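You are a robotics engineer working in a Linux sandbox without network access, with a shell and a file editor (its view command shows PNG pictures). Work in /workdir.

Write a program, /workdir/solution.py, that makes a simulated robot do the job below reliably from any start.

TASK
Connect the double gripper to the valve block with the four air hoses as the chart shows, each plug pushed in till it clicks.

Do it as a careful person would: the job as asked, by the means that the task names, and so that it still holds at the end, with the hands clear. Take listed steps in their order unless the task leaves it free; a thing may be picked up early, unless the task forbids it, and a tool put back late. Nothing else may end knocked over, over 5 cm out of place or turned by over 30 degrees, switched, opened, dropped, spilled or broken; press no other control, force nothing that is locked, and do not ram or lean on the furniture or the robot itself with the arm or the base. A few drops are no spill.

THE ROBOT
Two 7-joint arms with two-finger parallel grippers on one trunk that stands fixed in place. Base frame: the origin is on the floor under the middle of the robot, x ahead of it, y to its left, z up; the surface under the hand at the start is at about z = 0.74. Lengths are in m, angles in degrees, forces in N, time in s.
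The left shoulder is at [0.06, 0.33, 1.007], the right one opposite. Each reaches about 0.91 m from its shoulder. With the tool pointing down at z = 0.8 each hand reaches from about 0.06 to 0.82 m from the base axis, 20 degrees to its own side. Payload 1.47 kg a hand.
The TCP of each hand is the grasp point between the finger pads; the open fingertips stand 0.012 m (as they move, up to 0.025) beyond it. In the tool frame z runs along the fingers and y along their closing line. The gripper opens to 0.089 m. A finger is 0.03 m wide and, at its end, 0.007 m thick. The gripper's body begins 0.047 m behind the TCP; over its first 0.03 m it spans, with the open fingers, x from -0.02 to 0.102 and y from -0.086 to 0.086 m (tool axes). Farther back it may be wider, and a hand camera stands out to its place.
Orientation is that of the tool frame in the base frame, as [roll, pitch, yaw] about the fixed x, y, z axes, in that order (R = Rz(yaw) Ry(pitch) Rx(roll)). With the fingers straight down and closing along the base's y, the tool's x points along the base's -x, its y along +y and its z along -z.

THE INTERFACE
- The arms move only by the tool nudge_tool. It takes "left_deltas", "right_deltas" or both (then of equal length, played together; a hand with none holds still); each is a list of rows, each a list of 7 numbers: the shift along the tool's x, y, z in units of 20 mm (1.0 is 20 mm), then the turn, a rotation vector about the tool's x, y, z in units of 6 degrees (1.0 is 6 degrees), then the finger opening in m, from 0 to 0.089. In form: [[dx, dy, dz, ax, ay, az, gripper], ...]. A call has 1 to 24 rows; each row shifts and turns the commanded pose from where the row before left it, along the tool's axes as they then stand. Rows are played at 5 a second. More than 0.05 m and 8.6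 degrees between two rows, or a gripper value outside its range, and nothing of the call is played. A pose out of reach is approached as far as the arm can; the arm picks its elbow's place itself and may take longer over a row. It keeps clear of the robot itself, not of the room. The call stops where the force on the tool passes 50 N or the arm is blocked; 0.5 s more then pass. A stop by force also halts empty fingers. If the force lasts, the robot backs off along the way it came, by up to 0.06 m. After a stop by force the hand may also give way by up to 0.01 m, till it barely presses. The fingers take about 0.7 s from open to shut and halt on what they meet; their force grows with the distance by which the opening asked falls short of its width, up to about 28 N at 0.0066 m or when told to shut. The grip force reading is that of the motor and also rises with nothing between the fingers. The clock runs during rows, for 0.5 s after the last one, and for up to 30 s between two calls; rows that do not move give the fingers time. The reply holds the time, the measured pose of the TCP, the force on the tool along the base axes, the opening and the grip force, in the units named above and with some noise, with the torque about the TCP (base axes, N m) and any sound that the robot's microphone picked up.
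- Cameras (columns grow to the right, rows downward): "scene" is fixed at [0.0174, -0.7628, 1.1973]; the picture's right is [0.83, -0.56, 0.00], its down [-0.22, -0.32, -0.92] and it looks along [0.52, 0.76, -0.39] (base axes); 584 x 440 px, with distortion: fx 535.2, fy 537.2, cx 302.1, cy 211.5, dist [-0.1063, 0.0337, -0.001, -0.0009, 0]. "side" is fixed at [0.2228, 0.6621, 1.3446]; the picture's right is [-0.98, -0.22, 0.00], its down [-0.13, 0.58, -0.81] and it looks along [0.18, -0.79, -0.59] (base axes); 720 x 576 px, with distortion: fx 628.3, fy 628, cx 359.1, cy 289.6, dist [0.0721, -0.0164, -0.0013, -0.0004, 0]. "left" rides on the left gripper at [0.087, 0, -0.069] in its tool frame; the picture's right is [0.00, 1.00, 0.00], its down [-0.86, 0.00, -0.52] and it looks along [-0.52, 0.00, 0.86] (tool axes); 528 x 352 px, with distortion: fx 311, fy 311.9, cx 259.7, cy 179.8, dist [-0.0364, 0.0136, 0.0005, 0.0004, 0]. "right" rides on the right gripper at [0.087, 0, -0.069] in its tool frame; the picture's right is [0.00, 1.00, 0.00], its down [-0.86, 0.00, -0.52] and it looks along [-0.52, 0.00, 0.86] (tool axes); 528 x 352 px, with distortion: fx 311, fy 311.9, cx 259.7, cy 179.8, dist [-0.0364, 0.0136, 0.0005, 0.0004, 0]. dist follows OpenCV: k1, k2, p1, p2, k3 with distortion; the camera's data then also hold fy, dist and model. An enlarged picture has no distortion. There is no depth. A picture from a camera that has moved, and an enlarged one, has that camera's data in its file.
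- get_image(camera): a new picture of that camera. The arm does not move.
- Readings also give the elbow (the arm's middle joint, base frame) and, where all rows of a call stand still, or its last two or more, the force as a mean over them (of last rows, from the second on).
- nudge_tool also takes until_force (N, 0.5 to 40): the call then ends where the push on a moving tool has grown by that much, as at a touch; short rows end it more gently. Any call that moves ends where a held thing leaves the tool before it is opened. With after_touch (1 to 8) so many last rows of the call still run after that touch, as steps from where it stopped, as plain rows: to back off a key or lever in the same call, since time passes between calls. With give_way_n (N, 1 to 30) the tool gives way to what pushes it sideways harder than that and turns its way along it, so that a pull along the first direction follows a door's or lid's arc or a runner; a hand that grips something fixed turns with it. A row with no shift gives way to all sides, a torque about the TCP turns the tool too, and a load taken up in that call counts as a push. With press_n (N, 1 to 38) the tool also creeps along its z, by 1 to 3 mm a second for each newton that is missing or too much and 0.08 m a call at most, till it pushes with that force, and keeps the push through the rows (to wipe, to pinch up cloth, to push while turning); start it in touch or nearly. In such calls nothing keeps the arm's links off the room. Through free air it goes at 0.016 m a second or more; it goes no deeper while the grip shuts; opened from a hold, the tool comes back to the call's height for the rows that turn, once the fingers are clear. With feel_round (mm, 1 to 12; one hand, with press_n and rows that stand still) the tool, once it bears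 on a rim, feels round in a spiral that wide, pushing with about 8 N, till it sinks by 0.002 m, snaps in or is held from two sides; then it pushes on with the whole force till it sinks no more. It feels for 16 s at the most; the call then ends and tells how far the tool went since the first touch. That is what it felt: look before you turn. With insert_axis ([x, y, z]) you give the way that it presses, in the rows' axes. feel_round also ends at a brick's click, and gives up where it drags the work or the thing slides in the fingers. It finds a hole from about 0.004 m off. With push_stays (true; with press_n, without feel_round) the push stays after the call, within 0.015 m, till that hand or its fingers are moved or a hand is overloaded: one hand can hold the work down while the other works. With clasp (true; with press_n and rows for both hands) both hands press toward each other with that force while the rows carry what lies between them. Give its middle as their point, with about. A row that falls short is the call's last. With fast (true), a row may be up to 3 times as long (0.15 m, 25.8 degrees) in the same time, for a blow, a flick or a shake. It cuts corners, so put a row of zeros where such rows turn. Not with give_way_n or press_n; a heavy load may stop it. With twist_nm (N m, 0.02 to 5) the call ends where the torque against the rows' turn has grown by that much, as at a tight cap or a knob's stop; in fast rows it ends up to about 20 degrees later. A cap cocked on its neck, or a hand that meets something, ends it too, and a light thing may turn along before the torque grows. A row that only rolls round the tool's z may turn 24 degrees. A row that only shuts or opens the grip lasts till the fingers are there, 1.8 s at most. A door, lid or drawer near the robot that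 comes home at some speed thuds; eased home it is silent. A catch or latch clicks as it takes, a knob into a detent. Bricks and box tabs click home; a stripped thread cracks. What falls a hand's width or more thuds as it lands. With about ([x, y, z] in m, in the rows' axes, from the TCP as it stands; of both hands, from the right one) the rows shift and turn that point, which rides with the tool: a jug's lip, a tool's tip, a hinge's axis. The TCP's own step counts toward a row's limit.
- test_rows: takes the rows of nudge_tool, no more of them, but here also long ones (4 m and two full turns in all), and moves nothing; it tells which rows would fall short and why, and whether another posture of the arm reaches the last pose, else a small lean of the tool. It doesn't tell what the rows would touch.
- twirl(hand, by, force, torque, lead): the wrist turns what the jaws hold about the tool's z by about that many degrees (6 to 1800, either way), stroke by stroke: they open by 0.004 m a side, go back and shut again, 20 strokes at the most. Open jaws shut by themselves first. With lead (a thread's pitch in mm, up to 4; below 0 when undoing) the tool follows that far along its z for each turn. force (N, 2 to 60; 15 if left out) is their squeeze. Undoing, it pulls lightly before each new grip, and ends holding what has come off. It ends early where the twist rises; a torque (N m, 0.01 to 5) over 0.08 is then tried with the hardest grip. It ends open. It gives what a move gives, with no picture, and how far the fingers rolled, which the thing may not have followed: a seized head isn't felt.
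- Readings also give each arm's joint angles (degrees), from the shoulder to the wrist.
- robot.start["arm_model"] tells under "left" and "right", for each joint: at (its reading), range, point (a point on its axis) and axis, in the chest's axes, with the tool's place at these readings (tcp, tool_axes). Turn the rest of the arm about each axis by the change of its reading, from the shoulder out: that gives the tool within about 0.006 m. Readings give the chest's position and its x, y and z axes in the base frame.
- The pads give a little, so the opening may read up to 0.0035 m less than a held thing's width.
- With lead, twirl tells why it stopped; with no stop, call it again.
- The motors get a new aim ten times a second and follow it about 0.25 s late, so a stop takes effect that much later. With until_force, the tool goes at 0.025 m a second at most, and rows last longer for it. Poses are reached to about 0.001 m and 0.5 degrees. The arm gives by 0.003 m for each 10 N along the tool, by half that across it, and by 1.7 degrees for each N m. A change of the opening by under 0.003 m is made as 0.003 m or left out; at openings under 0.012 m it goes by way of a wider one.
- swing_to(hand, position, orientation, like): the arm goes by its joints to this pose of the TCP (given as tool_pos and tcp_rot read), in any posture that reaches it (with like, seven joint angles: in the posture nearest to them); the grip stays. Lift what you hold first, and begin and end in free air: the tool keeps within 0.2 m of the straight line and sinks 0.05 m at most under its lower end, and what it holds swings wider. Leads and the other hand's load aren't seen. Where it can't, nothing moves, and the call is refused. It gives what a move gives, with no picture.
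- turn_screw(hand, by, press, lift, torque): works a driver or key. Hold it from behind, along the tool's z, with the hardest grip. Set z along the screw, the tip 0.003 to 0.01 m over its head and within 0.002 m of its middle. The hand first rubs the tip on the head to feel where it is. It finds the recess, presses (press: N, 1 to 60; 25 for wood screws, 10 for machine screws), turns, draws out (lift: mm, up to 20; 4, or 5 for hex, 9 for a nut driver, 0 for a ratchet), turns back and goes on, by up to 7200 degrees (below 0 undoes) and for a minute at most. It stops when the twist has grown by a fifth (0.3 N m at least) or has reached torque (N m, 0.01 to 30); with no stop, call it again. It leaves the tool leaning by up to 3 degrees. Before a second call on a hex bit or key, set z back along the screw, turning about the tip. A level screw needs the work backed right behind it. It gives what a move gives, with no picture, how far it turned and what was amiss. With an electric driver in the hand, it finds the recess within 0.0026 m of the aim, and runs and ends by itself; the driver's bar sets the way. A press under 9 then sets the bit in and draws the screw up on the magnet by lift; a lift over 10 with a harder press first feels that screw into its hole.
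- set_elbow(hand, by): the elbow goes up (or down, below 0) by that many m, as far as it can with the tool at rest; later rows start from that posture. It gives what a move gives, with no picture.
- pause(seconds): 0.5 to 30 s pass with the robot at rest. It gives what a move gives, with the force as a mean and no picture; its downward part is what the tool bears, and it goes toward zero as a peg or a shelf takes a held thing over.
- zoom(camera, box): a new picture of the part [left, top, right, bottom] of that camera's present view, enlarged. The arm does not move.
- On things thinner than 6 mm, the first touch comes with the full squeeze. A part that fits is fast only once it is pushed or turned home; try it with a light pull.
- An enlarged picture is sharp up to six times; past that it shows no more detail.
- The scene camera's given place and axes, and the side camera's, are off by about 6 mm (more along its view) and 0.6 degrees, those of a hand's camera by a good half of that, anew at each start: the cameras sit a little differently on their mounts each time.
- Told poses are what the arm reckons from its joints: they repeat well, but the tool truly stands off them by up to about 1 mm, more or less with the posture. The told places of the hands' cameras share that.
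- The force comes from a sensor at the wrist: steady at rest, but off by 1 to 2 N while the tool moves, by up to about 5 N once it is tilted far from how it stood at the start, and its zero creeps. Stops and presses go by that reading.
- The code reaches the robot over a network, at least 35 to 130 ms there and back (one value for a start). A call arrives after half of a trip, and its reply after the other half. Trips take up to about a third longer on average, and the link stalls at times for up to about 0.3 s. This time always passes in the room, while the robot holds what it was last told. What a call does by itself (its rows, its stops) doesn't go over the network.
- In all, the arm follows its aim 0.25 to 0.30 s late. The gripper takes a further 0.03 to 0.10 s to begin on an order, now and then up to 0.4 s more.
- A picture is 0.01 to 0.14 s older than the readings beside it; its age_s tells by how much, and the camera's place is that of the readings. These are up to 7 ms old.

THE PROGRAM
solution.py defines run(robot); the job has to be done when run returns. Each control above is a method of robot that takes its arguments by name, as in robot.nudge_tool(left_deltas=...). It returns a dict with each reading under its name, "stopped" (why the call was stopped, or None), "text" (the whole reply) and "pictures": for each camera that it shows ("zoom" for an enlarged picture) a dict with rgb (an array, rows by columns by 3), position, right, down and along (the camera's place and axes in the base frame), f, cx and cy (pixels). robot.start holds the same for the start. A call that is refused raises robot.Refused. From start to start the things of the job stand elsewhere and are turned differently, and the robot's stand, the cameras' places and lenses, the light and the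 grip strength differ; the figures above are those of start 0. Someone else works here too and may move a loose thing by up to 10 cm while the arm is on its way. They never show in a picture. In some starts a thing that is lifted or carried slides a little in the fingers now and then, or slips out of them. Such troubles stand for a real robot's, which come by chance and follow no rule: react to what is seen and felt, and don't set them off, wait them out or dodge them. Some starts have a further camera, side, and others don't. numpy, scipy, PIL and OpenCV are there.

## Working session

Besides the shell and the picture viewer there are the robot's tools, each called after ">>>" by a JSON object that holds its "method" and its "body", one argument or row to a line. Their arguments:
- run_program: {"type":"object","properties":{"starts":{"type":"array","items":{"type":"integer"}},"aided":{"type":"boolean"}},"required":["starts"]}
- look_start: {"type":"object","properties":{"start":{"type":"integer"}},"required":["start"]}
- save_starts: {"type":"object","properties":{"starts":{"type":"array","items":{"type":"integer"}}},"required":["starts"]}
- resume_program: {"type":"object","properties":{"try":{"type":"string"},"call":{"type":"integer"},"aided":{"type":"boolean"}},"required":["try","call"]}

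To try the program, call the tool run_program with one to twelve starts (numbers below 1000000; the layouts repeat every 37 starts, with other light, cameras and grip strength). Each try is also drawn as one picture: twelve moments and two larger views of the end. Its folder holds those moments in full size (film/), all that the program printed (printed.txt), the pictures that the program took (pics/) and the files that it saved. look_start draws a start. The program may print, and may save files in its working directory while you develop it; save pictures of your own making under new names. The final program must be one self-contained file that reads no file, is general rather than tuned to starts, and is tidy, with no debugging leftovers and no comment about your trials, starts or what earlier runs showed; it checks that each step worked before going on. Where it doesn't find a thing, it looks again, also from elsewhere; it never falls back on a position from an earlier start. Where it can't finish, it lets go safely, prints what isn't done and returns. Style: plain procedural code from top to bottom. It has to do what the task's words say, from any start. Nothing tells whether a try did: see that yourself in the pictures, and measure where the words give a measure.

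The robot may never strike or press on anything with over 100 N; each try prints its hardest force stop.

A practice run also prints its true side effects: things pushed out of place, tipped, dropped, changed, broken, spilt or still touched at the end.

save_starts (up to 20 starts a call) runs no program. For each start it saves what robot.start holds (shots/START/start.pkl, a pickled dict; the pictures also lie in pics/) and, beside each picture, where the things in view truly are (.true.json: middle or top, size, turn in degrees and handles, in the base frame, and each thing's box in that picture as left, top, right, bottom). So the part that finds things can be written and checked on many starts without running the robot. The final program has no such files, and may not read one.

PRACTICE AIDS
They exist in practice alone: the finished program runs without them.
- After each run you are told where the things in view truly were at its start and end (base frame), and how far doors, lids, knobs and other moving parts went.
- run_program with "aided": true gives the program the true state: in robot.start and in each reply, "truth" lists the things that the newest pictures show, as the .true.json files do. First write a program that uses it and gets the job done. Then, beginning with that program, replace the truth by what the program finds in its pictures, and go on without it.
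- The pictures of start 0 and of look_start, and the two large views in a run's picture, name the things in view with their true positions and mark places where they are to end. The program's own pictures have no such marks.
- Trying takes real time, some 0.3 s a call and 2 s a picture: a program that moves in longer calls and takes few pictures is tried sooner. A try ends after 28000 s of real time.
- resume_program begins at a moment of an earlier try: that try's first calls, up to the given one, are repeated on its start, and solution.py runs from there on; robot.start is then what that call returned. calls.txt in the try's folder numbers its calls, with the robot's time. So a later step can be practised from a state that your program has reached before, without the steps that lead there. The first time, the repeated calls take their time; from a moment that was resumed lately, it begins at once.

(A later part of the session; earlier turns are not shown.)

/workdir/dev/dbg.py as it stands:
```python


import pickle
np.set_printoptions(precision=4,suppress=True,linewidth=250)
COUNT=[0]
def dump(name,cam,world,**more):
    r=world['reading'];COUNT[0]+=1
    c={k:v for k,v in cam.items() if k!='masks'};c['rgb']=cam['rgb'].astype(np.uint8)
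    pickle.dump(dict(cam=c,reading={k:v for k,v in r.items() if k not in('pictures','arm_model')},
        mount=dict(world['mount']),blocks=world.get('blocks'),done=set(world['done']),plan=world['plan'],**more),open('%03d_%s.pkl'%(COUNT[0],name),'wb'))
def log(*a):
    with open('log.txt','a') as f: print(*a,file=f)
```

```bash
cd /workdir && grep -E '^(##|J )' runs/012_start0/log.txt | sed 's/, /,/g' | cut -c1-420
```

```text
J over [-57,54,126,109,-33,108,-107] [-69,66,133,114,-37,118,-112]
J pick [-93,54,108,168,-64,59,-13]
J carry [-40,60,88,116,-64,76,-108]
## left feel 0 24 tilt 0.2 x1.5 z0.7 t-3.7 F[-1.5,0.4,0.2] T0.02 S
## left feel 3 24 tilt 0.8 x2.5 z1.3 t-4.4 F[-1.2,0.0,-0.1] T0.13 S
## left feel 0 34 tilt -3.1 x3.7 z-0.6 t-6.2 F[-1.2,0.4,0.3] T0.05 S
## left two 0 24 tilt -8.3 x-4.2 z0.1 t-1.3 F[0.1,0.1,0.1] T0.07  | x0.8 z-0.1 t-1.6 F[-24.6,8.6,8.0] T-0.17 S
## left two 0 30 tilt -8.8 x-2.8 z1.1 t-3.4 F[-0.9,-0.4,0.0] T0.07  | x-0.2 z0.5 t-3.7 F[-27.0,8.7,8.5] T-0.18 
## left step 0 0 tilt -10.6 x-4.3 z0.6 t-1.6 F[-0.7,0.2,0.4] T0.04  | x-4.2 z0.7 t-1.9 F[-4.7,2.0,1.9] T0.12  | x-4.1 z0.8 t-2.2 F[-9.9,3.0,3.3] T0.19  | x-3.9 z0.8 t-2.3 F[-15.1,5.4,6.5] T0.20  | x-3.1 z1.0 t-2.6 F[-18.0,7.1,6.3] T0.27  | x-1.6 z0.3 t-2.1 F[-21.8,7.5,6.6] T-0.08  | x-1.6 z0.3 t-2.1 F[-26.3,9.1,8.6] T-0.12  | x-1.6 z0.3 t-2.1 F[-31.9,11.5,10.7] T-0.26 
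## left step 0 0.4 tilt -11.0 x-3.6 z1.2 t-3.8 F[-0.8,-0.2,0.4] T0.04  | x-3.8 z1.0 t-3.3 F[-7.2,1.9,2.4] T0.15  | x-4.1 z0.7 t-2.6 F[-12.1,4.2,3.9] T0.21  | x-3.7 z0.3 t-1.9 F[-16.5,4.9,5.2] T0.25  | x-2.2 z-0.3 t-0.4 F[-17.8,4.5,3.6] T0.11  | x-2.1 z-0.6 t0.3 F[-22.6,4.8,4.9] T0.13  | x-1.8 z-0.9 t1.0 F[-27.5,6.9,5.2] T-0.03 S
## left feel 0 24 tilt -9.6 x-0.1 z-0.1 t-1.4 F[-1.1,0.0,-0.3] T-0.16 S
## left feel 3 24 tilt -6.3 x1.1 z1.3 t-2.8 F[-0.8,0.4,-0.1] T-0.05 S
## left feel 0 34 tilt -9.4 x-0.2 z-0.1 t-1.1 F[-2.9,1.8,1.6] T-0.14 S
## left two 0 24 tilt -9.0 x-3.4 z1.2 t-3.3 F[-0.9,-0.3,0.0] T0.08  | x-1.5 z0.7 t-3.6 F[-21.9,5.6,7.0] T-0.12 
## left two 0 30 tilt -11.1 x-4.5 z0.5 t-1.6 F[-1.1,-0.2,-0.2] T0.09  | x-1.9 z0.3 t-2.0 F[-29.7,9.3,10.6] T-0.24 
## left step 0 0 tilt -11.9 x-4.9 z0.5 t-1.7 F[-0.3,0.4,0.5] T0.08  | x-4.8 z0.6 t-1.9 F[-4.9,1.9,2.1] T0.12  | x-4.7 z0.7 t-2.2 F[-10.1,3.2,3.5] T0.20  | x-4.4 z0.7 t-2.4 F[-14.1,5.1,5.5] T0.22  | x-3.3 z0.5 t-2.6 F[-17.7,6.7,6.9] T0.25  | x-2.6 z0.2 t-2.2 F[-23.4,8.6,8.3] T-0.11  | x-2.5 z0.2 t-2.1 F[-29.3,10.0,10.7] T-0.22  | x-2.5 z0.1 t-2.1 F[-34.8,12.2,12.5] T-0.33 
## left step 0 0.4 tilt -12.5 x-4.7 z0.7 t-1.8 F[-0.4,0.0,0.5] T0.06  | x-5.1 z0.2 t-0.7 F[-5.2,1.0,1.1] T0.15  | x-4.9 z-0.1 t-0.2 F[-11.6,4.0,4.0] T0.20  | x-4.5 z-0.4 t0.6 F[-15.0,4.4,3.1] T0.28  | x-2.0 z-1.1 t1.6 F[-14.6,3.9,3.1] T0.25  | x-1.8 z-1.5 t2.4 F[-21.3,6.9,5.9] T0.03 S
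J over [-64,47,126,110,-28,104,-113] [-68,66,133,114,-37,118,-110]
J pick [-84,50,96,153,-64,57,-27]
J carry [-52,61,92,122,-64,76,-112]
## right feel 0 24 tilt -7.9 x1.9 z1.3 t-4.4 F[-1.2,-0.4,0.6] T-0.04 S
## right feel 3 24 tilt -6.5 x2.2 z1.9 t-5.1 F[-1.1,-0.7,1.1] T-0.03 S
## right feel 0 34 tilt -10.9 x0.7 z0.4 t-2.1 F[-2.0,-0.3,1.2] T-0.37 S
## right two 0 24 tilt -10.3 x-3.4 z1.7 t-3.4 F[-0.6,0.0,0.6] T-0.03  | x0.1 z1.0 t-4.0 F[-25.5,-7.3,8.7] T-0.09 
## right two 0 30 tilt -11.5 x-4.7 z1.0 t-1.8 F[-0.5,-0.1,0.6] T-0.04  | x-1.0 z1.2 t-2.4 F[-29.2,-9.3,12.2] T-0.17 S
## right step 0 0 tilt -11.5 x-3.2 z2.8 t-4.8 F[-1.0,-0.2,0.1] T-0.07  | x-3.2 z2.9 t-5.0 F[-6.7,-2.8,2.8] T-0.07  | x-3.1 z2.9 t-5.2 F[-11.4,-4.2,4.3] T-0.06  | x-3.1 z2.9 t-5.2 F[-16.8,-5.1,5.8] T-0.14  | x-3.1 z2.9 t-5.2 F[-23.9,-8.1,8.6] T-0.30  | x-3.0 z2.9 t-5.2 F[-30.5,-8.8,10.4] T-0.39 
## right step 0 0.4 tilt -10.3 x-2.5 z2.0 t-5.5 F[-1.6,-0.2,0.8] T-0.11  | x-2.8 z1.8 t-5.1 F[-8.9,-2.2,2.6] T0.01  | x-2.8 z1.6 t-4.4 F[-13.2,-2.4,3.6] T0.17  | x-2.4 z1.2 t-3.5 F[-17.1,-4.5,4.5] T0.26  | x0.6 z0.7 t-2.2 F[-15.2,-3.9,2.7] T0.15 S
## right feel 0 24 tilt -10.4 x-0.1 z1.0 t-2.3 F[-0.5,0.0,0.2] T-0.03 S
## right feel 3 24 tilt -7.3 x0.7 z1.8 t-3.9 F[-1.1,-0.8,1.0] T-0.07 S
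## right feel 0 34 tilt -10.4 x0.1 z0.6 t-1.3 F[-1.1,-0.2,0.0] T-0.16 S
## right two 0 24 tilt -11.0 x-3.9 z2.0 t-3.0 F[-1.0,-0.4,0.4] T0.00  | x-0.4 z1.2 t-3.6 F[-24.2,-6.6,9.1] T-0.09 
## right two 0 30 tilt -11.9 x-4.3 z1.2 t-2.4 F[-0.1,0.5,-0.2] T-0.01  | x-1.3 z1.4 t-2.9 F[-29.0,-9.0,13.3] T-0.21 
## right step 0 0 tilt -12.4 x-3.7 z1.8 t-3.4 F[-0.1,-0.5,0.2] T0.02  | x-3.7 z1.8 t-3.4 F[-4.9,-1.0,1.8] T-0.03  | x-3.7 z1.8 t-3.5 F[-11.8,-4.0,4.7] T-0.15  | x-3.6 z1.8 t-3.5 F[-17.0,-5.1,6.5] T-0.26  | x-2.6 z2.0 t-4.1 F[-19.4,-5.5,7.9] T0.08  | x-2.6 z2.0 t-4.1 F[-24.2,-7.2,9.4] T-0.02  | x-2.6 z2.0 t-4.1 F[-29.2,-7.9,11.2] T-0.11  | x-1.6 z1.6 t-4.0 F[-36.1,-10.0,13.0] T-0.30 
## right step 0 0.4 tilt -10.3 x-4.6 z1.3 t-1.9 F[-0.9,-0.1,-0.2] T0.02  | x-5.0 z0.8 t-1.0 F[-6.7,-2.1,2.1] T0.13  | x-5.2 z0.4 t-0.3 F[-11.9,-2.8,4.2] T0.20  | x-4.5 z0.1 t0.0 F[-15.9,-4.0,4.6] T0.27  | x-4.5 z-0.1 t0.7 F[-21.3,-5.1,6.3] T0.39  | x-0.8 z-0.3 t1.6 F[-18.2,-4.1,5.4] T0.45 S
```

```bash
cd /workdir; ls dev runs; wc -l dev/p*.py; cat dev/build.sh; cat dev/p1_head.py dev/p2_cam.py dev/p3_ports.py dev/p4_move.py
```

```text
dev:
ba0.py
base.py
build.sh
cam.py
dbg.py
e1.py
e2.py
e3.py
e4.py
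e5.py
e6.py
e7.py
e8.py
kin.py
lay.py
off.py
p1_head.py
p2_cam.py
p3_ports.py
p4_move.py
p5_chart.py
p6_plugs.py
p7_plan.py
p8_job.py
t1.py
t2.py
t3.py
t4.py
t5.py
t6.py
t7.py
t8.py
vw.py

runs:
003_start0
004_start0
005_start0
006_start0
007_start0
008_start0
009_start11
010_start1
010_start16
010_start28
010_start36
010_start5
010_start9
011_start0
011_start11
012_start0
   52 dev/p1_head.py
   72 dev/p2_cam.py
   88 dev/p3_ports.py
   90 dev/p4_move.py
   75 dev/p5_chart.py
  115 dev/p6_plugs.py
  102 dev/p7_plan.py
  314 dev/p8_job.py
  908 total
cd /workdir && cat dev/p[0-9]_*.py dev/dbg.py $* > solution.py && python3 -c "import solution" && wc -l solution.py
"""Connect the double gripper to the valve block with four air hoses, as the chart shows."""
import itertools

import cv2
import numpy as np
from scipy.optimize import least_squares
from scipy.spatial.transform import Rotation

HANDS = ("left", "right")
SIDE = {"left": 1.0, "right": -1.0}
COLOURS = ("blue", "red", "green", "black")
UP = np.array([0.0, 0.0, 1.0])

# The parts, in metres. Along a plug, 0 is its middle and the stem points to the positive side.
TABLE_Z = 0.74
PORT_HEIGHT = 0.045
PORT_PITCH = 0.04
RING_RADIUS = 0.0073
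PLUG_RADIUS = 0.0076
PLUG_TIP = 0.0225
PLUG_FRONT = 0.009
PLUG_SHOULDER = -0.0133
PLUG_BACK = -0.0152
PLUG_TAIL = -0.0224
STEM_RADIUS = 0.0029
HOSE_LENGTH = 0.456
# A block's base plate, body and top parts, from the table under the middle of its ports (x into it, y to the left).
BLOCK_BOXES = np.array([[[0.0, -0.1, 0.0], [0.09, 0.1, 0.009]],
                        [[0.0, -0.084, 0.0], [0.09, 0.084, 0.076]],
                        [[0.01, -0.084, 0.0], [0.09, 0.1, 0.055]],
                        [[0.014, -0.08, 0.0], [0.09, 0.08, 0.135]]])

# The robot, in tool axes.
CAMERA_PLACE = np.array([0.087, 0.0, -0.069])
CAMERA_ALONG = np.array([-0.518, 0.0, 0.855])
FINGER_REACH = 0.025
JAW_WIDE = 0.089
JAW_CLEAR = 0.026
SHOULDER = np.array([0.06, 0.33])
ARM_REACH = 0.71
CARRY_Z = 0.855
HOVER_Z = 0.91
# The left half of the hand as boxes: a finger from its inner face, and the parts that keep their place.
FINGER_BOXES = np.array([[[-0.015, 0.0, 0.008], [0.015, 0.007, 0.025]],
                         [[-0.015, 0.0, -0.012], [0.015, 0.014, 0.008]],
                         [[-0.015, 0.0, -0.03], [0.015, 0.027, -0.016]]])
HAND_BOXES = np.array([[[-0.013, 0.0, -0.07], [0.013, 0.066, -0.04]],
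                       [[-0.025, 0.0, -0.075], [0.025, 0.06, -0.052]],
                       [[-0.037, 0.0, -0.14], [0.037, 0.06, -0.075]],
                       [[-0.065, 0.0, -0.14], [-0.03, 0.035, -0.075]],
                       [[0.03, 0.0, -0.14], [0.104, 0.02, -0.05]]])
HOME_JOINTS = [-65.0, 55.0, 85.0, 110.0, -55.0, 85.0, -140.0]


# ---------------------------------------------------------------- geometry and cameras

def turn(axis, degrees):
    return Rotation.from_euler(axis, degrees, degrees=True).as_matrix()


def heading(yaw):
    return np.array([np.cos(np.radians(yaw)), np.sin(np.radians(yaw)), 0.0])


def wrap(degrees):
    return (degrees + 180.0) % 360.0 - 180.0


def unit(vectors):
    return vectors / np.maximum(np.linalg.norm(vectors, axis=-1, keepdims=True), 1e-12)


def downward(yaw=0.0, tilt=0.0, lean=0.0):
    """Tool axes with the fingers down and the camera looking toward yaw."""
    return turn("z", yaw) @ turn("x", lean) @ turn("y", -tilt) @ np.diag([-1.0, 1.0, -1.0])


def camera_of(picture):
    u, _, vt = np.linalg.svd(np.array([picture["right"], picture["down"], picture["along"]], float))
    return {"rgb": np.asarray(picture["rgb"], np.float32), "told": (np.array(picture["position"], float), u @ vt),
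            "pos": np.array(picture["position"], float), "axes": u @ vt,
            "f": np.array([picture["f"], picture.get("fy", picture["f"])], float),
            "c": np.array([picture["cx"], picture["cy"]], float),
            "dist": np.array(picture.get("dist", np.zeros(5)), float)}


def mounted(cam, mount):
    """The camera moved from its told place by a shift and a turn in its own axes."""
    pos, axes = cam["told"]
    return dict(cam, pos=pos + mount[:3] @ axes, axes=Rotation.from_rotvec(mount[3:]).as_matrix() @ axes)


def project(cam, points):
    local = (np.asarray(points) - cam["pos"]) @ cam["axes"].T
    depth = np.maximum(local[..., 2], 1e-3)
    x, y = np.clip(local[..., 0] / depth, -2, 2), np.clip(local[..., 1] / depth, -2, 2)
    k1, k2, p1, p2, k3 = cam["dist"]
    r2 = x * x + y * y
    radial = 1 + r2 * (k1 + r2 * (k2 + r2 * k3))
    u = x * radial + 2 * p1 * x * y + p2 * (r2 + 2 * x * x)
    v = y * radial + 2 * p2 * x * y + p1 * (r2 + 2 * y * y)
    return np.stack([u, v], -1) * cam["f"] + cam["c"]


def onto_plane(cam, pixels, point, normal=UP):
    matrix = np.array([[cam["f"][0], 0, cam["c"][0]], [0, cam["f"][1], cam["c"][1]], [0, 0, 1]])
    flat = cv2.undistortPoints(np.array(pixels, float).reshape(-1, 1, 2), matrix, cam["dist"]).reshape(-1, 2)
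    rays = np.c_[flat, np.ones(len(flat))] @ cam["axes"]
    return cam["pos"] + rays * ((point - cam["pos"]) @ normal / (rays @ normal))[:, None]


def sample(image, pixels, outside=0.0):
    """Bilinear values of an image at any array of pixels."""
    flat = np.asarray(pixels, np.float32).reshape(-1, 2)
    padded = np.zeros((-(-len(flat) // 1024) * 1024, 2), np.float32)
    padded[:len(flat)] = flat
    values = cv2.remap(np.asarray(image, np.float32), padded.reshape(-1, 1024, 2), None, cv2.INTER_LINEAR,
                       borderValue=outside)
    return values.reshape(len(padded), -1)[:len(flat)].reshape(pixels.shape[:-1] + image.shape[2:])


def grid(first, second):
    """All pairs of two lists of values, as an array of rows (second) by columns (first) by 2."""
    return np.stack(np.meshgrid(first, second), -1)


# ---------------------------------------------------------------- ports

def blueness(cam):
    rgb = cam["rgb"]
    return (rgb[..., 2] - rgb[..., 0]) / (rgb[..., 2] + rgb[..., 0] + 20.0)


def port_places(block):
    """A block is [x, y, z, yaw] of the middle of its row of ports; the ports run from left to right."""
    return block[:3] + np.outer([1.5, 0.5, -0.5, -1.5], heading(block[3] + 90) * PORT_PITCH)


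def find_port_rows(cam, near=None):
    """Rows of four blue rings on an upright face, anywhere or near a given block, the clearest first."""
    blue = blueness(cam)
    step = 0.002
    floor = grid(np.arange(0.3, 0.9, step), np.arange(-0.55, 0.55, step))
    centres = np.dstack([floor, np.full(floor.shape[:2], TABLE_Z + PORT_HEIGHT)])
    spokes = [np.array([0, np.cos(a), np.sin(a)]) for a in np.radians(np.arange(0, 360, 45))]
    ring = np.array([sample(blue, project(cam, centres + RING_RADIUS * s)) for s in spokes])
    around = np.array([sample(blue, project(cam, centres + 1.8 * RING_RADIUS * s)) for s in spokes])
    bore = sample(blue, project(cam, centres))
    likeness = np.sort(ring, 0)[:4].mean(0) - 0.5 * (np.sort(around, 0)[3:].mean(0) + bore)
    likeness = cv2.dilate(likeness.astype(np.float32), np.ones((3, 3)))
    cells = grid(np.arange(floor.shape[1]), np.arange(floor.shape[0]))
    best, yaws = np.full(likeness.shape, -1.0), np.zeros(likeness.shape)
    for yaw in np.arange(-36, 37, 2.0):
        shifts = port_places(np.array([0, 0, 0, yaw]))[:, :2] / step
        four = np.array([sample(likeness, cells + shift) for shift in shifts])
        score = 0.5 * (four.mean(0) + four.min(0))
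        yaws[score > best] = yaw
        best = np.maximum(best, score)
    best = cv2.GaussianBlur(best, (0, 0), 1.0)
    if near is not None:
        best[np.linalg.norm(centres - near[:3], axis=-1) > 0.09] = -1
    rows = []
    for _ in range(2):
        cell = np.unravel_index(np.argmax(best), best.shape)
        rows.append((best[cell], np.r_[centres[cell], yaws[cell]]))
        best[np.linalg.norm(centres - centres[cell], axis=-1) < 0.17] = -1
    return rows


def ring_centre(cam, place, yaw):
    """The pixel of the port ring that lies near this place, or None if it is not seen whole."""
    blue, across = blueness(cam), heading(yaw + 90)
    step = 0.0004
    flat = grid(np.arange(-0.03, 0.0301, step), np.arange(-0.03, 0.0301, step))
    radius = np.linalg.norm(flat, axis=-1)
    face = sample(blue, project(cam, place + flat[..., :1] * across + flat[..., 1:] * UP))
    pattern = (np.abs(radius - RING_RADIUS) < 0.0017)[45:-45, 45:-45].astype(np.float32)
    _, likeness, _, corner = cv2.minMaxLoc(cv2.matchTemplate(face, pattern, cv2.TM_CCOEFF_NORMED))
    if likeness < 0.6:
        return None
    centre = flat[corner[1] + 30, corner[0] + 30]
    angles = np.radians(np.arange(0, 360, 10))
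    spokes, radii = np.c_[np.cos(angles), np.sin(angles)], np.arange(0.004, 0.0112, 0.0001)
    for _ in range(3):
        spots = centre + radii[:, None, None] * spokes
        weight = sample(blue, project(cam, place + spots[..., :1] * across + spots[..., 1:] * UP))
        height = weight.max(0) - np.median(weight[-1])
        if height.min() < 0.5 * np.median(height):
            return None
        weight = np.clip(weight - weight.max(0) + 0.6 * height, 0, None)
        centre = centre + 2 * (radii @ weight / weight.sum(0)) @ spokes / len(spokes)
    return project(cam, place + centre[0] * across + centre[1] * UP)


def fit_block(views, mount, block, mount_known=False):
    """The camera's mount and the block's place that best explain the rings seen, and how many rings agree."""
    mount_play = np.full(6, 1e-6) if mount_known else np.array([0.004, 0.004, 0.01, 0.008, 0.008, 0.008])
    usual_mount, height_play = (mount, 0.01) if mount_known else (np.zeros(6), 0.0005)
    for _ in range(2):
        seen = [(cam, port, ring_centre(mounted(cam, mount), place, block[3]))
                for cam in views for port, place in enumerate(port_places(block))]
        seen = [item for item in seen if item[2] is not None]

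        def errors(x):
            places = port_places(x[6:])
            misses = [project(mounted(cam, x[:6]), places[port]) - pixel for cam, port, pixel in seen]
            return np.r_[np.ravel(misses) / 0.4, (x[:6] - usual_mount) / mount_play,
                         (x[8] - TABLE_Z - PORT_HEIGHT) / height_play]

        fit = least_squares(errors, np.r_[mount, block], x_scale=[0.001] * 9 + [0.1], loss="soft_l1", f_scale=2.0)
        mount, block = fit.x[:6], fit.x[6:]
    return mount, block, int(np.sum(np.abs(fit.fun[:-7]).reshape(-1, 2).max(1) < 3))


# ---------------------------------------------------------------- moving and looking
# A pose is [x, y, z, yaw, tilt, lean]: the TCP and the angles of downward().

def axes_of(pose):
    return downward(*pose[3:])


def tool_pose(world, hand):
    reading = world["reading"]
    axes = Rotation.from_euler("xyz", reading[hand + "_tcp_rot"], degrees=True).as_matrix()
    yaw, lean, pitch = Rotation.from_matrix(axes @ downward()).as_euler("ZXY", degrees=True)
    middle = SIDE[hand] * 130.0
    return np.r_[reading[hand + "_tool_pos"], middle + wrap(yaw - middle), -pitch, lean]


def note(world, reading):
    world["reading"] = reading
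    world["heard"] += [line[6:].strip() for line in reading["text"].splitlines() if line.startswith("heard:")]
    return reading


def rows_between(poses, jaw):
    rows = []
    for before, after in zip(poses, poses[1:]):
        axes = axes_of(before)
        twist = Rotation.from_matrix(axes.T @ axes_of(after)).as_rotvec(degrees=True)
        rows.append([*map(float, axes.T @ (after[:3] - before[:3]) / 0.02), *map(float, twist / 6), float(jaw)])
    return rows


def move(robot, world, paths, step=0.04, rest=1, **options):
    """Lead each hand through its list of poses, all in step. True if nothing stopped the call."""
    tracks = {hand: [tool_pose(world, hand)] for hand in paths}
    for leg in range(max(len(path) for path in paths.values())):
        spans = {hand: np.asarray(path[min(leg, len(path) - 1)]) - tracks[hand][-1] for hand, path in paths.items()}
        count = max(1, *(int(np.ceil(max(np.linalg.norm(span[:3]) / step, np.abs(span[3:]).sum() / 8.0)))
                         for span in spans.values()))
        for hand, span in spans.items():
            tracks[hand] += [tracks[hand][-1] + span * (k + 1) / count for k in range(count)]
    rows = {hand + "_deltas": rows_between(track + track[-1:] * rest, world["jaw"][hand])
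            for hand, track in tracks.items()}
    for first in range(0, len(next(iter(rows.values()))), 24):
        part = {name: values[first:first + 24] for name, values in rows.items()}
        if note(world, robot.nudge_tool(**part, **options))["stopped"]:
            return False
    return True


def set_jaw(robot, world, hand, opening):
    world["jaw"][hand] = opening
    note(world, robot.nudge_tool(**{hand + "_deltas": [[0.0] * 6 + [opening]] * 3}))
    return world["reading"][hand + "_opening"]


def aimed(target, distance, yaw, tilt):
    """The pose from which the hand's camera has the target in the middle of its picture."""
    return np.r_[target - downward(yaw, tilt) @ (CAMERA_PLACE + distance * CAMERA_ALONG), yaw, tilt, 0.0]


def look(robot, world, hand, target=None, reach=0.0):
    """A picture from a hand's camera; with a target, enlarged to show about that reach round it."""
    if target is None:
        return mounted(camera_of(robot.get_image(camera=hand)["pictures"][hand]), world["mount"][hand])
    pose, lens = tool_pose(world, hand), world["lens"][hand]
    axes = axes_of(pose)
    cam = mounted(dict(lens, told=(pose[:3] + axes @ lens["told"][0], lens["told"][1] @ axes.T)), world["mount"][hand])
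    size = np.array(lens["rgb"].shape[1::-1], float)
    half = size / 2 * min(1.0, 2 * reach * cam["f"][1] / np.linalg.norm(target - cam["pos"]) / size[1])
    middle = np.clip(project(cam, target), half, size - half)
    box = [int(round(value)) for value in (*(middle - half), *(middle + half))]
    return mounted(camera_of(robot.zoom(camera=hand, box=box)["pictures"]["zoom"]), world["mount"][hand])


def new_world(start):
    world = {"reading": start, "heard": [], "jaw": {hand: JAW_WIDE for hand in HANDS},
             "mount": {hand: np.zeros(6) for hand in HANDS}, "lens": {}, "blocks": {}, "plan": {},
             "views": {}, "done": set(), "misses": []}
    for hand in HANDS:
        cam, pose = camera_of(start["pictures"][hand]), tool_pose(world, hand)
        world["lens"][hand] = dict(cam, told=((cam["pos"] - pose[:3]) @ axes_of(pose), cam["axes"] @ axes_of(pose)))
    return world


def swing_home(robot, world, hand, pose):
    """Go to a pose high over the table with the elbow up and the wrist unwound."""
    angles = Rotation.from_matrix(axes_of(pose)).as_euler("xyz", degrees=True)
    note(world, robot.swing_to(hand=hand, position=[*map(float, pose[:3])], orientation=[*map(float, angles)],
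                               like=HOME_JOINTS))
```

```bash
cd /workdir; cat dev/p5_chart.py dev/p6_plugs.py
```

```text
# ---------------------------------------------------------------- chart

def colour_strengths(rgb):
    """How clearly each value shows each hose colour, once the ground has been scaled to 1."""
    red, green, blue = np.moveaxis(rgb, -1, 0)
    top = rgb.max(-1)
    lead = {"blue": blue - (np.maximum(red, green) + red) / 2, "red": red - np.maximum(green, blue),
            "green": green - (red + blue) / 2}
    strengths = {colour: np.clip(value / (top + 0.1), 0, 1) for colour, value in lead.items()}
    strengths["black"] = np.clip(1.0 - top - 2.0 * (top - rgb.min(-1)), 0, 1)
    return strengths


def lettering(patch):
    """The light writing on a dark label, cut out and brought to a common size and contrast."""
    grey = patch.mean(-1)
    low, high = np.percentile(grey, [20, 99.5])
    ink = np.clip((grey - low) / (high - low + 1e-6), 0, 1).astype(np.float32)
    count, parts, boxes, _ = cv2.connectedComponentsWithStats((ink > 0.45).astype(np.uint8))
    rim = np.unique(np.r_[parts[0], parts[-1], parts[:, 0], parts[:, -1]])
    rows, columns = np.nonzero(np.isin(parts, [k for k in range(1, count) if k not in rim and boxes[k, 4] > 30]))
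    if not len(rows):
        return np.zeros(24 * 72)
    cut = cv2.resize(ink[rows.min():rows.max() + 1, columns.min():columns.max() + 1], (72, 24), interpolation=cv2.INTER_AREA)
    cut = cv2.GaussianBlur(cut, (0, 0), 1.0).ravel()
    return unit(cut - cut.mean())


def port_labels(cam, block):
    flat = grid(np.linspace(0.0178, -0.0178, 200), np.linspace(0.0276, 0.0146, 70))
    return [lettering(sample(cam["rgb"], project(cam, place + flat[..., :1] * heading(block[3] + 90) + flat[..., 1:] * UP)))
            for place in port_places(block)]


def chart_rows(cam):
    """For each colour the writing at the two ends of its bar on the chart, or None if the chart is not seen whole."""
    rgb = cam["rgb"][::-1, ::-1].copy()
    paper = cv2.GaussianBlur(cv2.morphologyEx(cv2.GaussianBlur(rgb, (0, 0), 1.5), cv2.MORPH_CLOSE, np.ones((45, 45))), (0, 0), 9)
    strengths, bars = colour_strengths(rgb / paper), {}
    for colour in COLOURS[:3]:
        mask = cv2.morphologyEx((strengths[colour] > 0.6 * np.sort(strengths[colour], None)[-300]).astype(np.uint8), cv2.MORPH_OPEN, np.ones((3, 15)))
        count, parts, boxes, _ = cv2.connectedComponentsWithStats(mask)
        if count < 2:
            return None
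        rows, columns = np.nonzero(parts == 1 + np.argmax(boxes[1:, 4]))
        ends = np.array([columns.min(), columns.max()])
        bars[colour] = np.c_[ends, np.polyval(np.polyfit(columns, rows, 1), ends)]
    choices = []
    for black in range(4):
        order = sorted(bars, key=lambda colour: bars[colour][:, 1].sum())
        order.insert(black, "black")
        plan = np.array([[end, order.index(colour)] for colour in bars for end in (0, 1)], float)
        matrix = cv2.findHomography(plan, np.vstack(list(bars.values())))[0]
        if matrix is not None:
            bar = cv2.perspectiveTransform(grid(np.linspace(-0.3, 1.6, 60), [float(black)]), matrix)
            cells = cv2.perspectiveTransform(grid([-0.25, -0.05, 1.02], np.arange(4.0)), matrix)
            choices.append((sample(strengths["black"], bar)[0, 10:40].mean() + sample(strengths["black"], cells).mean(), order, matrix))
    if not choices:
        return None
    _, order, matrix = max(choices, key=lambda choice: choice[0])
    return {colour: [lettering(sample(rgb, cv2.perspectiveTransform(
        grid(np.linspace(*span), row + np.linspace(-0.6, 0.24, 70)), matrix))) for span in ((-0.3, 0.0, 90), (0.99, 1.66, 200))]
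        for row, colour in enumerate(order)}


def match_chart(rows, labels):
    """For each colour its two ports, as (block, number), or None if the writing does not match clearly."""
    ports = [(hand, number) for hand in HANDS for number in range(4)]
    likeness = np.array([cell for colour in COLOURS for cell in rows[colour]]) @ np.array([labels[h][n] for h, n in ports]).T
    best = likeness.argmax(1)
    plan = {colour: dict(ports[k] for k in pair) for colour, pair in zip(COLOURS, best.reshape(4, 2))}
    clear = len(set(best)) == 8 and likeness.max(1).min() > 0.6 and all(len(ends) == 2 for ends in plan.values())
    return plan if clear else None


# ---------------------------------------------------------------- plugs
# A plug's pose is [x, y, z, yaw, pitch]: its middle, where its stem points, and how much the stem rises.

def search(score, start, spread, count=3000):
    """The values within the spread round the start that score best; score gets many at once, and the round."""
    chance = np.random.default_rng(0)
    tried = start + spread * chance.uniform(-1, 1, (count, len(start)))
    for stage, shrink in enumerate((0.12, 0.08, 0.05, 0.03, 0.015, 0.008)):
        kept = tried[np.argsort(-score(tried, stage))[:60 // (stage + 1)]]
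        near = np.repeat(kept, 900 // len(kept), 0)
        tried = np.clip(np.r_[kept, near + shrink * spread * chance.normal(size=near.shape)], start - spread, start + spread)
    scores = score(tried, stage)
    return tried[np.argmax(scores)], scores.max()


def placed(poses, points):
    """Points of the plug in the room, for each of many poses."""
    axes = Rotation.from_euler("ZY", poses[:, 3:5] * [1, -1], degrees=True).as_matrix()
    return poses[:, None, :3] + np.einsum("nij,kj->nki", axes, points)


def colour_masks(cam):
    """From 0 to 1 for each pixel: whether it shows each hose colour."""
    rgb = cv2.GaussianBlur(cam["rgb"], (0, 0), 0.7) + 1.0
    light = rgb.mean(-1)
    ground = np.median(rgb[light >= np.median(light)], 0)
    bare = (np.ptp(rgb / ground, axis=-1) < 0.12) & (light > 0.6 * ground.mean())
    weight = cv2.GaussianBlur(bare.astype(np.float32), (0, 0), 20)[..., None]
    ground = (cv2.GaussianBlur(rgb * bare[..., None], (0, 0), 20) + 0.02 * ground) / (weight + 0.02)
    strengths = colour_strengths(rgb / ground)
    return {colour: np.clip((strengths[colour] - least) / 0.15, 0, 1)
            for colour, least in zip(COLOURS, (0.24, 0.22, 0.15, 0.35))}


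def plug_likeness(cam, mask, poses):
    """A body of the colour, clear of it at its sides and round its stem, with a hose of the colour behind it."""
    def shown(along, across, outside):
        flat = grid(along, across).reshape(-1, 2) / 1000
        pixels = project(cam, placed(poses, np.c_[flat, np.zeros(len(flat))]))
        return sample(mask, pixels, outside).reshape(len(poses), len(across), len(along))
    body = shown([-14, -9, -3, 3, 8], [-6.5, -2, 2, 6.5], 0).mean((1, 2))
    hose = shown([-27, -31, -35], [-3, -1.5, 0, 1.5, 3], 0).max(1).mean(1)
    sides = shown([-12, -3, 6], [-15, -11, 11, 15], 1).mean((1, 2))
    ends = shown([14, 19, 27, 32], [-5, 0, 5], 1).mean((1, 2)) + shown([-21, -25], [-7, 7], 1).mean((1, 2)) / 2
    return body * (0.5 + 0.5 * hose) - sides - 0.7 * ends


def block_distance(blocks, points):
    """How far points lie outside the blocks and what stands on them; below 0 inside."""
    nearest = np.full(np.shape(points)[:-1], np.inf)
    for block in blocks.values():
        local = (points - np.r_[block[:2], TABLE_Z]) @ turn("z", block[3])
        for low, high in BLOCK_BOXES:
            beyond = np.maximum(low - local, local - high)
            nearest = np.minimum(nearest, np.linalg.norm(np.maximum(beyond, 0), axis=-1) + np.minimum(beyond.max(-1), 0))
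    return nearest


def find_plugs(cam, blocks, middle, reach):
    """The plugs that lie on the table within reach of a place, as (likeness, colour, pose)."""
    step, height = 0.0015, TABLE_Z + PLUG_RADIUS
    floor = middle[:2] + grid(np.arange(-reach[0], reach[0], step), np.arange(-reach[1], reach[1], step))
    floor = np.dstack([floor, np.full(floor.shape[:2], height)])
    pixels, free = project(cam, floor), block_distance(blocks, floor) > 0.005
    found = []
    for colour, mask in cam["masks"].items():
        flat = sample(mask, pixels, 1)
        blob = (cv2.GaussianBlur(flat, (0, 0), 0.004 / step) - cv2.GaussianBlur(flat, (0, 0), 0.016 / step)) * free
        for spot in floor[(blob > 0.4) & (blob == cv2.dilate(blob, np.ones((15, 15))))]:
            pose, likeness = search(lambda poses, _: plug_likeness(cam, mask, poses), np.r_[spot, 0, 0],
                                    np.array([0.007, 0.007, 0, 200, 0]), 1500)
            if likeness > 0.5 and block_distance(blocks, pose[:3]) > 0.004:
                found.append((likeness, colour, pose))
    return found


def plug_edges():
    """The edges of a plug that show from above and behind, as pairs of points."""
    def ring(along, radius, angles):
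        angles = np.radians(angles)
        return np.c_[np.full(len(angles), along), radius * np.cos(angles), radius * np.sin(angles)]
    corners, wide = [22.5, 67.5, 112.5, 157.5], 1 / np.cos(np.pi / 8)
    front, shoulder = ring(PLUG_FRONT, PLUG_RADIUS * wide, corners), ring(PLUG_SHOULDER, PLUG_RADIUS * wide, corners)
    back = ring(PLUG_BACK, 0.0065 * wide, corners)
    lines = [front, front, shoulder, back, ring(PLUG_TAIL, 0.0036, [35, 72, 108, 145]), ring(PLUG_TIP, STEM_RADIUS, [35, 72, 108, 145])]
    lines += [np.array(pair) for pair in zip(front[1:3], shoulder[1:3])]
    for side in (-1, 1):
        lines += [np.array([[PLUG_BACK, side * 0.006, -0.0032], [PLUG_BACK, side * 0.0048, -0.0044]]),
                  np.array([[PLUG_BACK - 0.002, side * 0.0042, 0], [PLUG_TAIL, side * 0.0036, 0]]),
                  np.array([[0.019, side * STEM_RADIUS, 0], [PLUG_TIP - 0.001, side * STEM_RADIUS, 0]])]
    return np.array([pair for line in lines for pair in zip(line, line[1:])])


def fit_plug(cam, guess, spread, count=3000):
    """The pose near a guess at which the plug's edges lie best on those of the picture, and how well (0 to 1)."""
    edges = plug_edges()
    points = (edges[:, :1] + np.linspace(0.12, 0.88, 4)[:, None] * (edges[:, 1:] - edges[:, :1])).reshape(-1, 3)
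    scale = cam["f"][0] / np.linalg.norm(guess[:3] - cam["pos"])
    slopes = []
    for blur in (0.0005, 0.0004, 0.0003, 0.0002, 0.00015, 0.00015):
        sigma = max(0.8, blur * scale)
        soft = cv2.GaussianBlur(np.log(cam["rgb"] + 25.0), (0, 0), sigma)
        slopes.append([cv2.Sobel(soft, cv2.CV_32F, *order) * sigma / 8 for order in ((1, 0), (0, 1))])

    def score(poses, stage):
        pixels = project(cam, placed(poses, points)).reshape(len(poses), len(edges), -1, 2)
        along = unit(pixels[:, :, -1] - pixels[:, :, 0])
        right, down = (sample(slope, pixels).mean(2) for slope in slopes[stage])
        contrast = np.linalg.norm(right * along[..., 1:] - down * along[..., :1], axis=-1)
        stray = np.linalg.norm(right * along[..., :1] + down * along[..., 1:], axis=-1)
        return (contrast / (contrast + stray + 0.05)).mean(1)

    return search(score, guess, spread, count)
```

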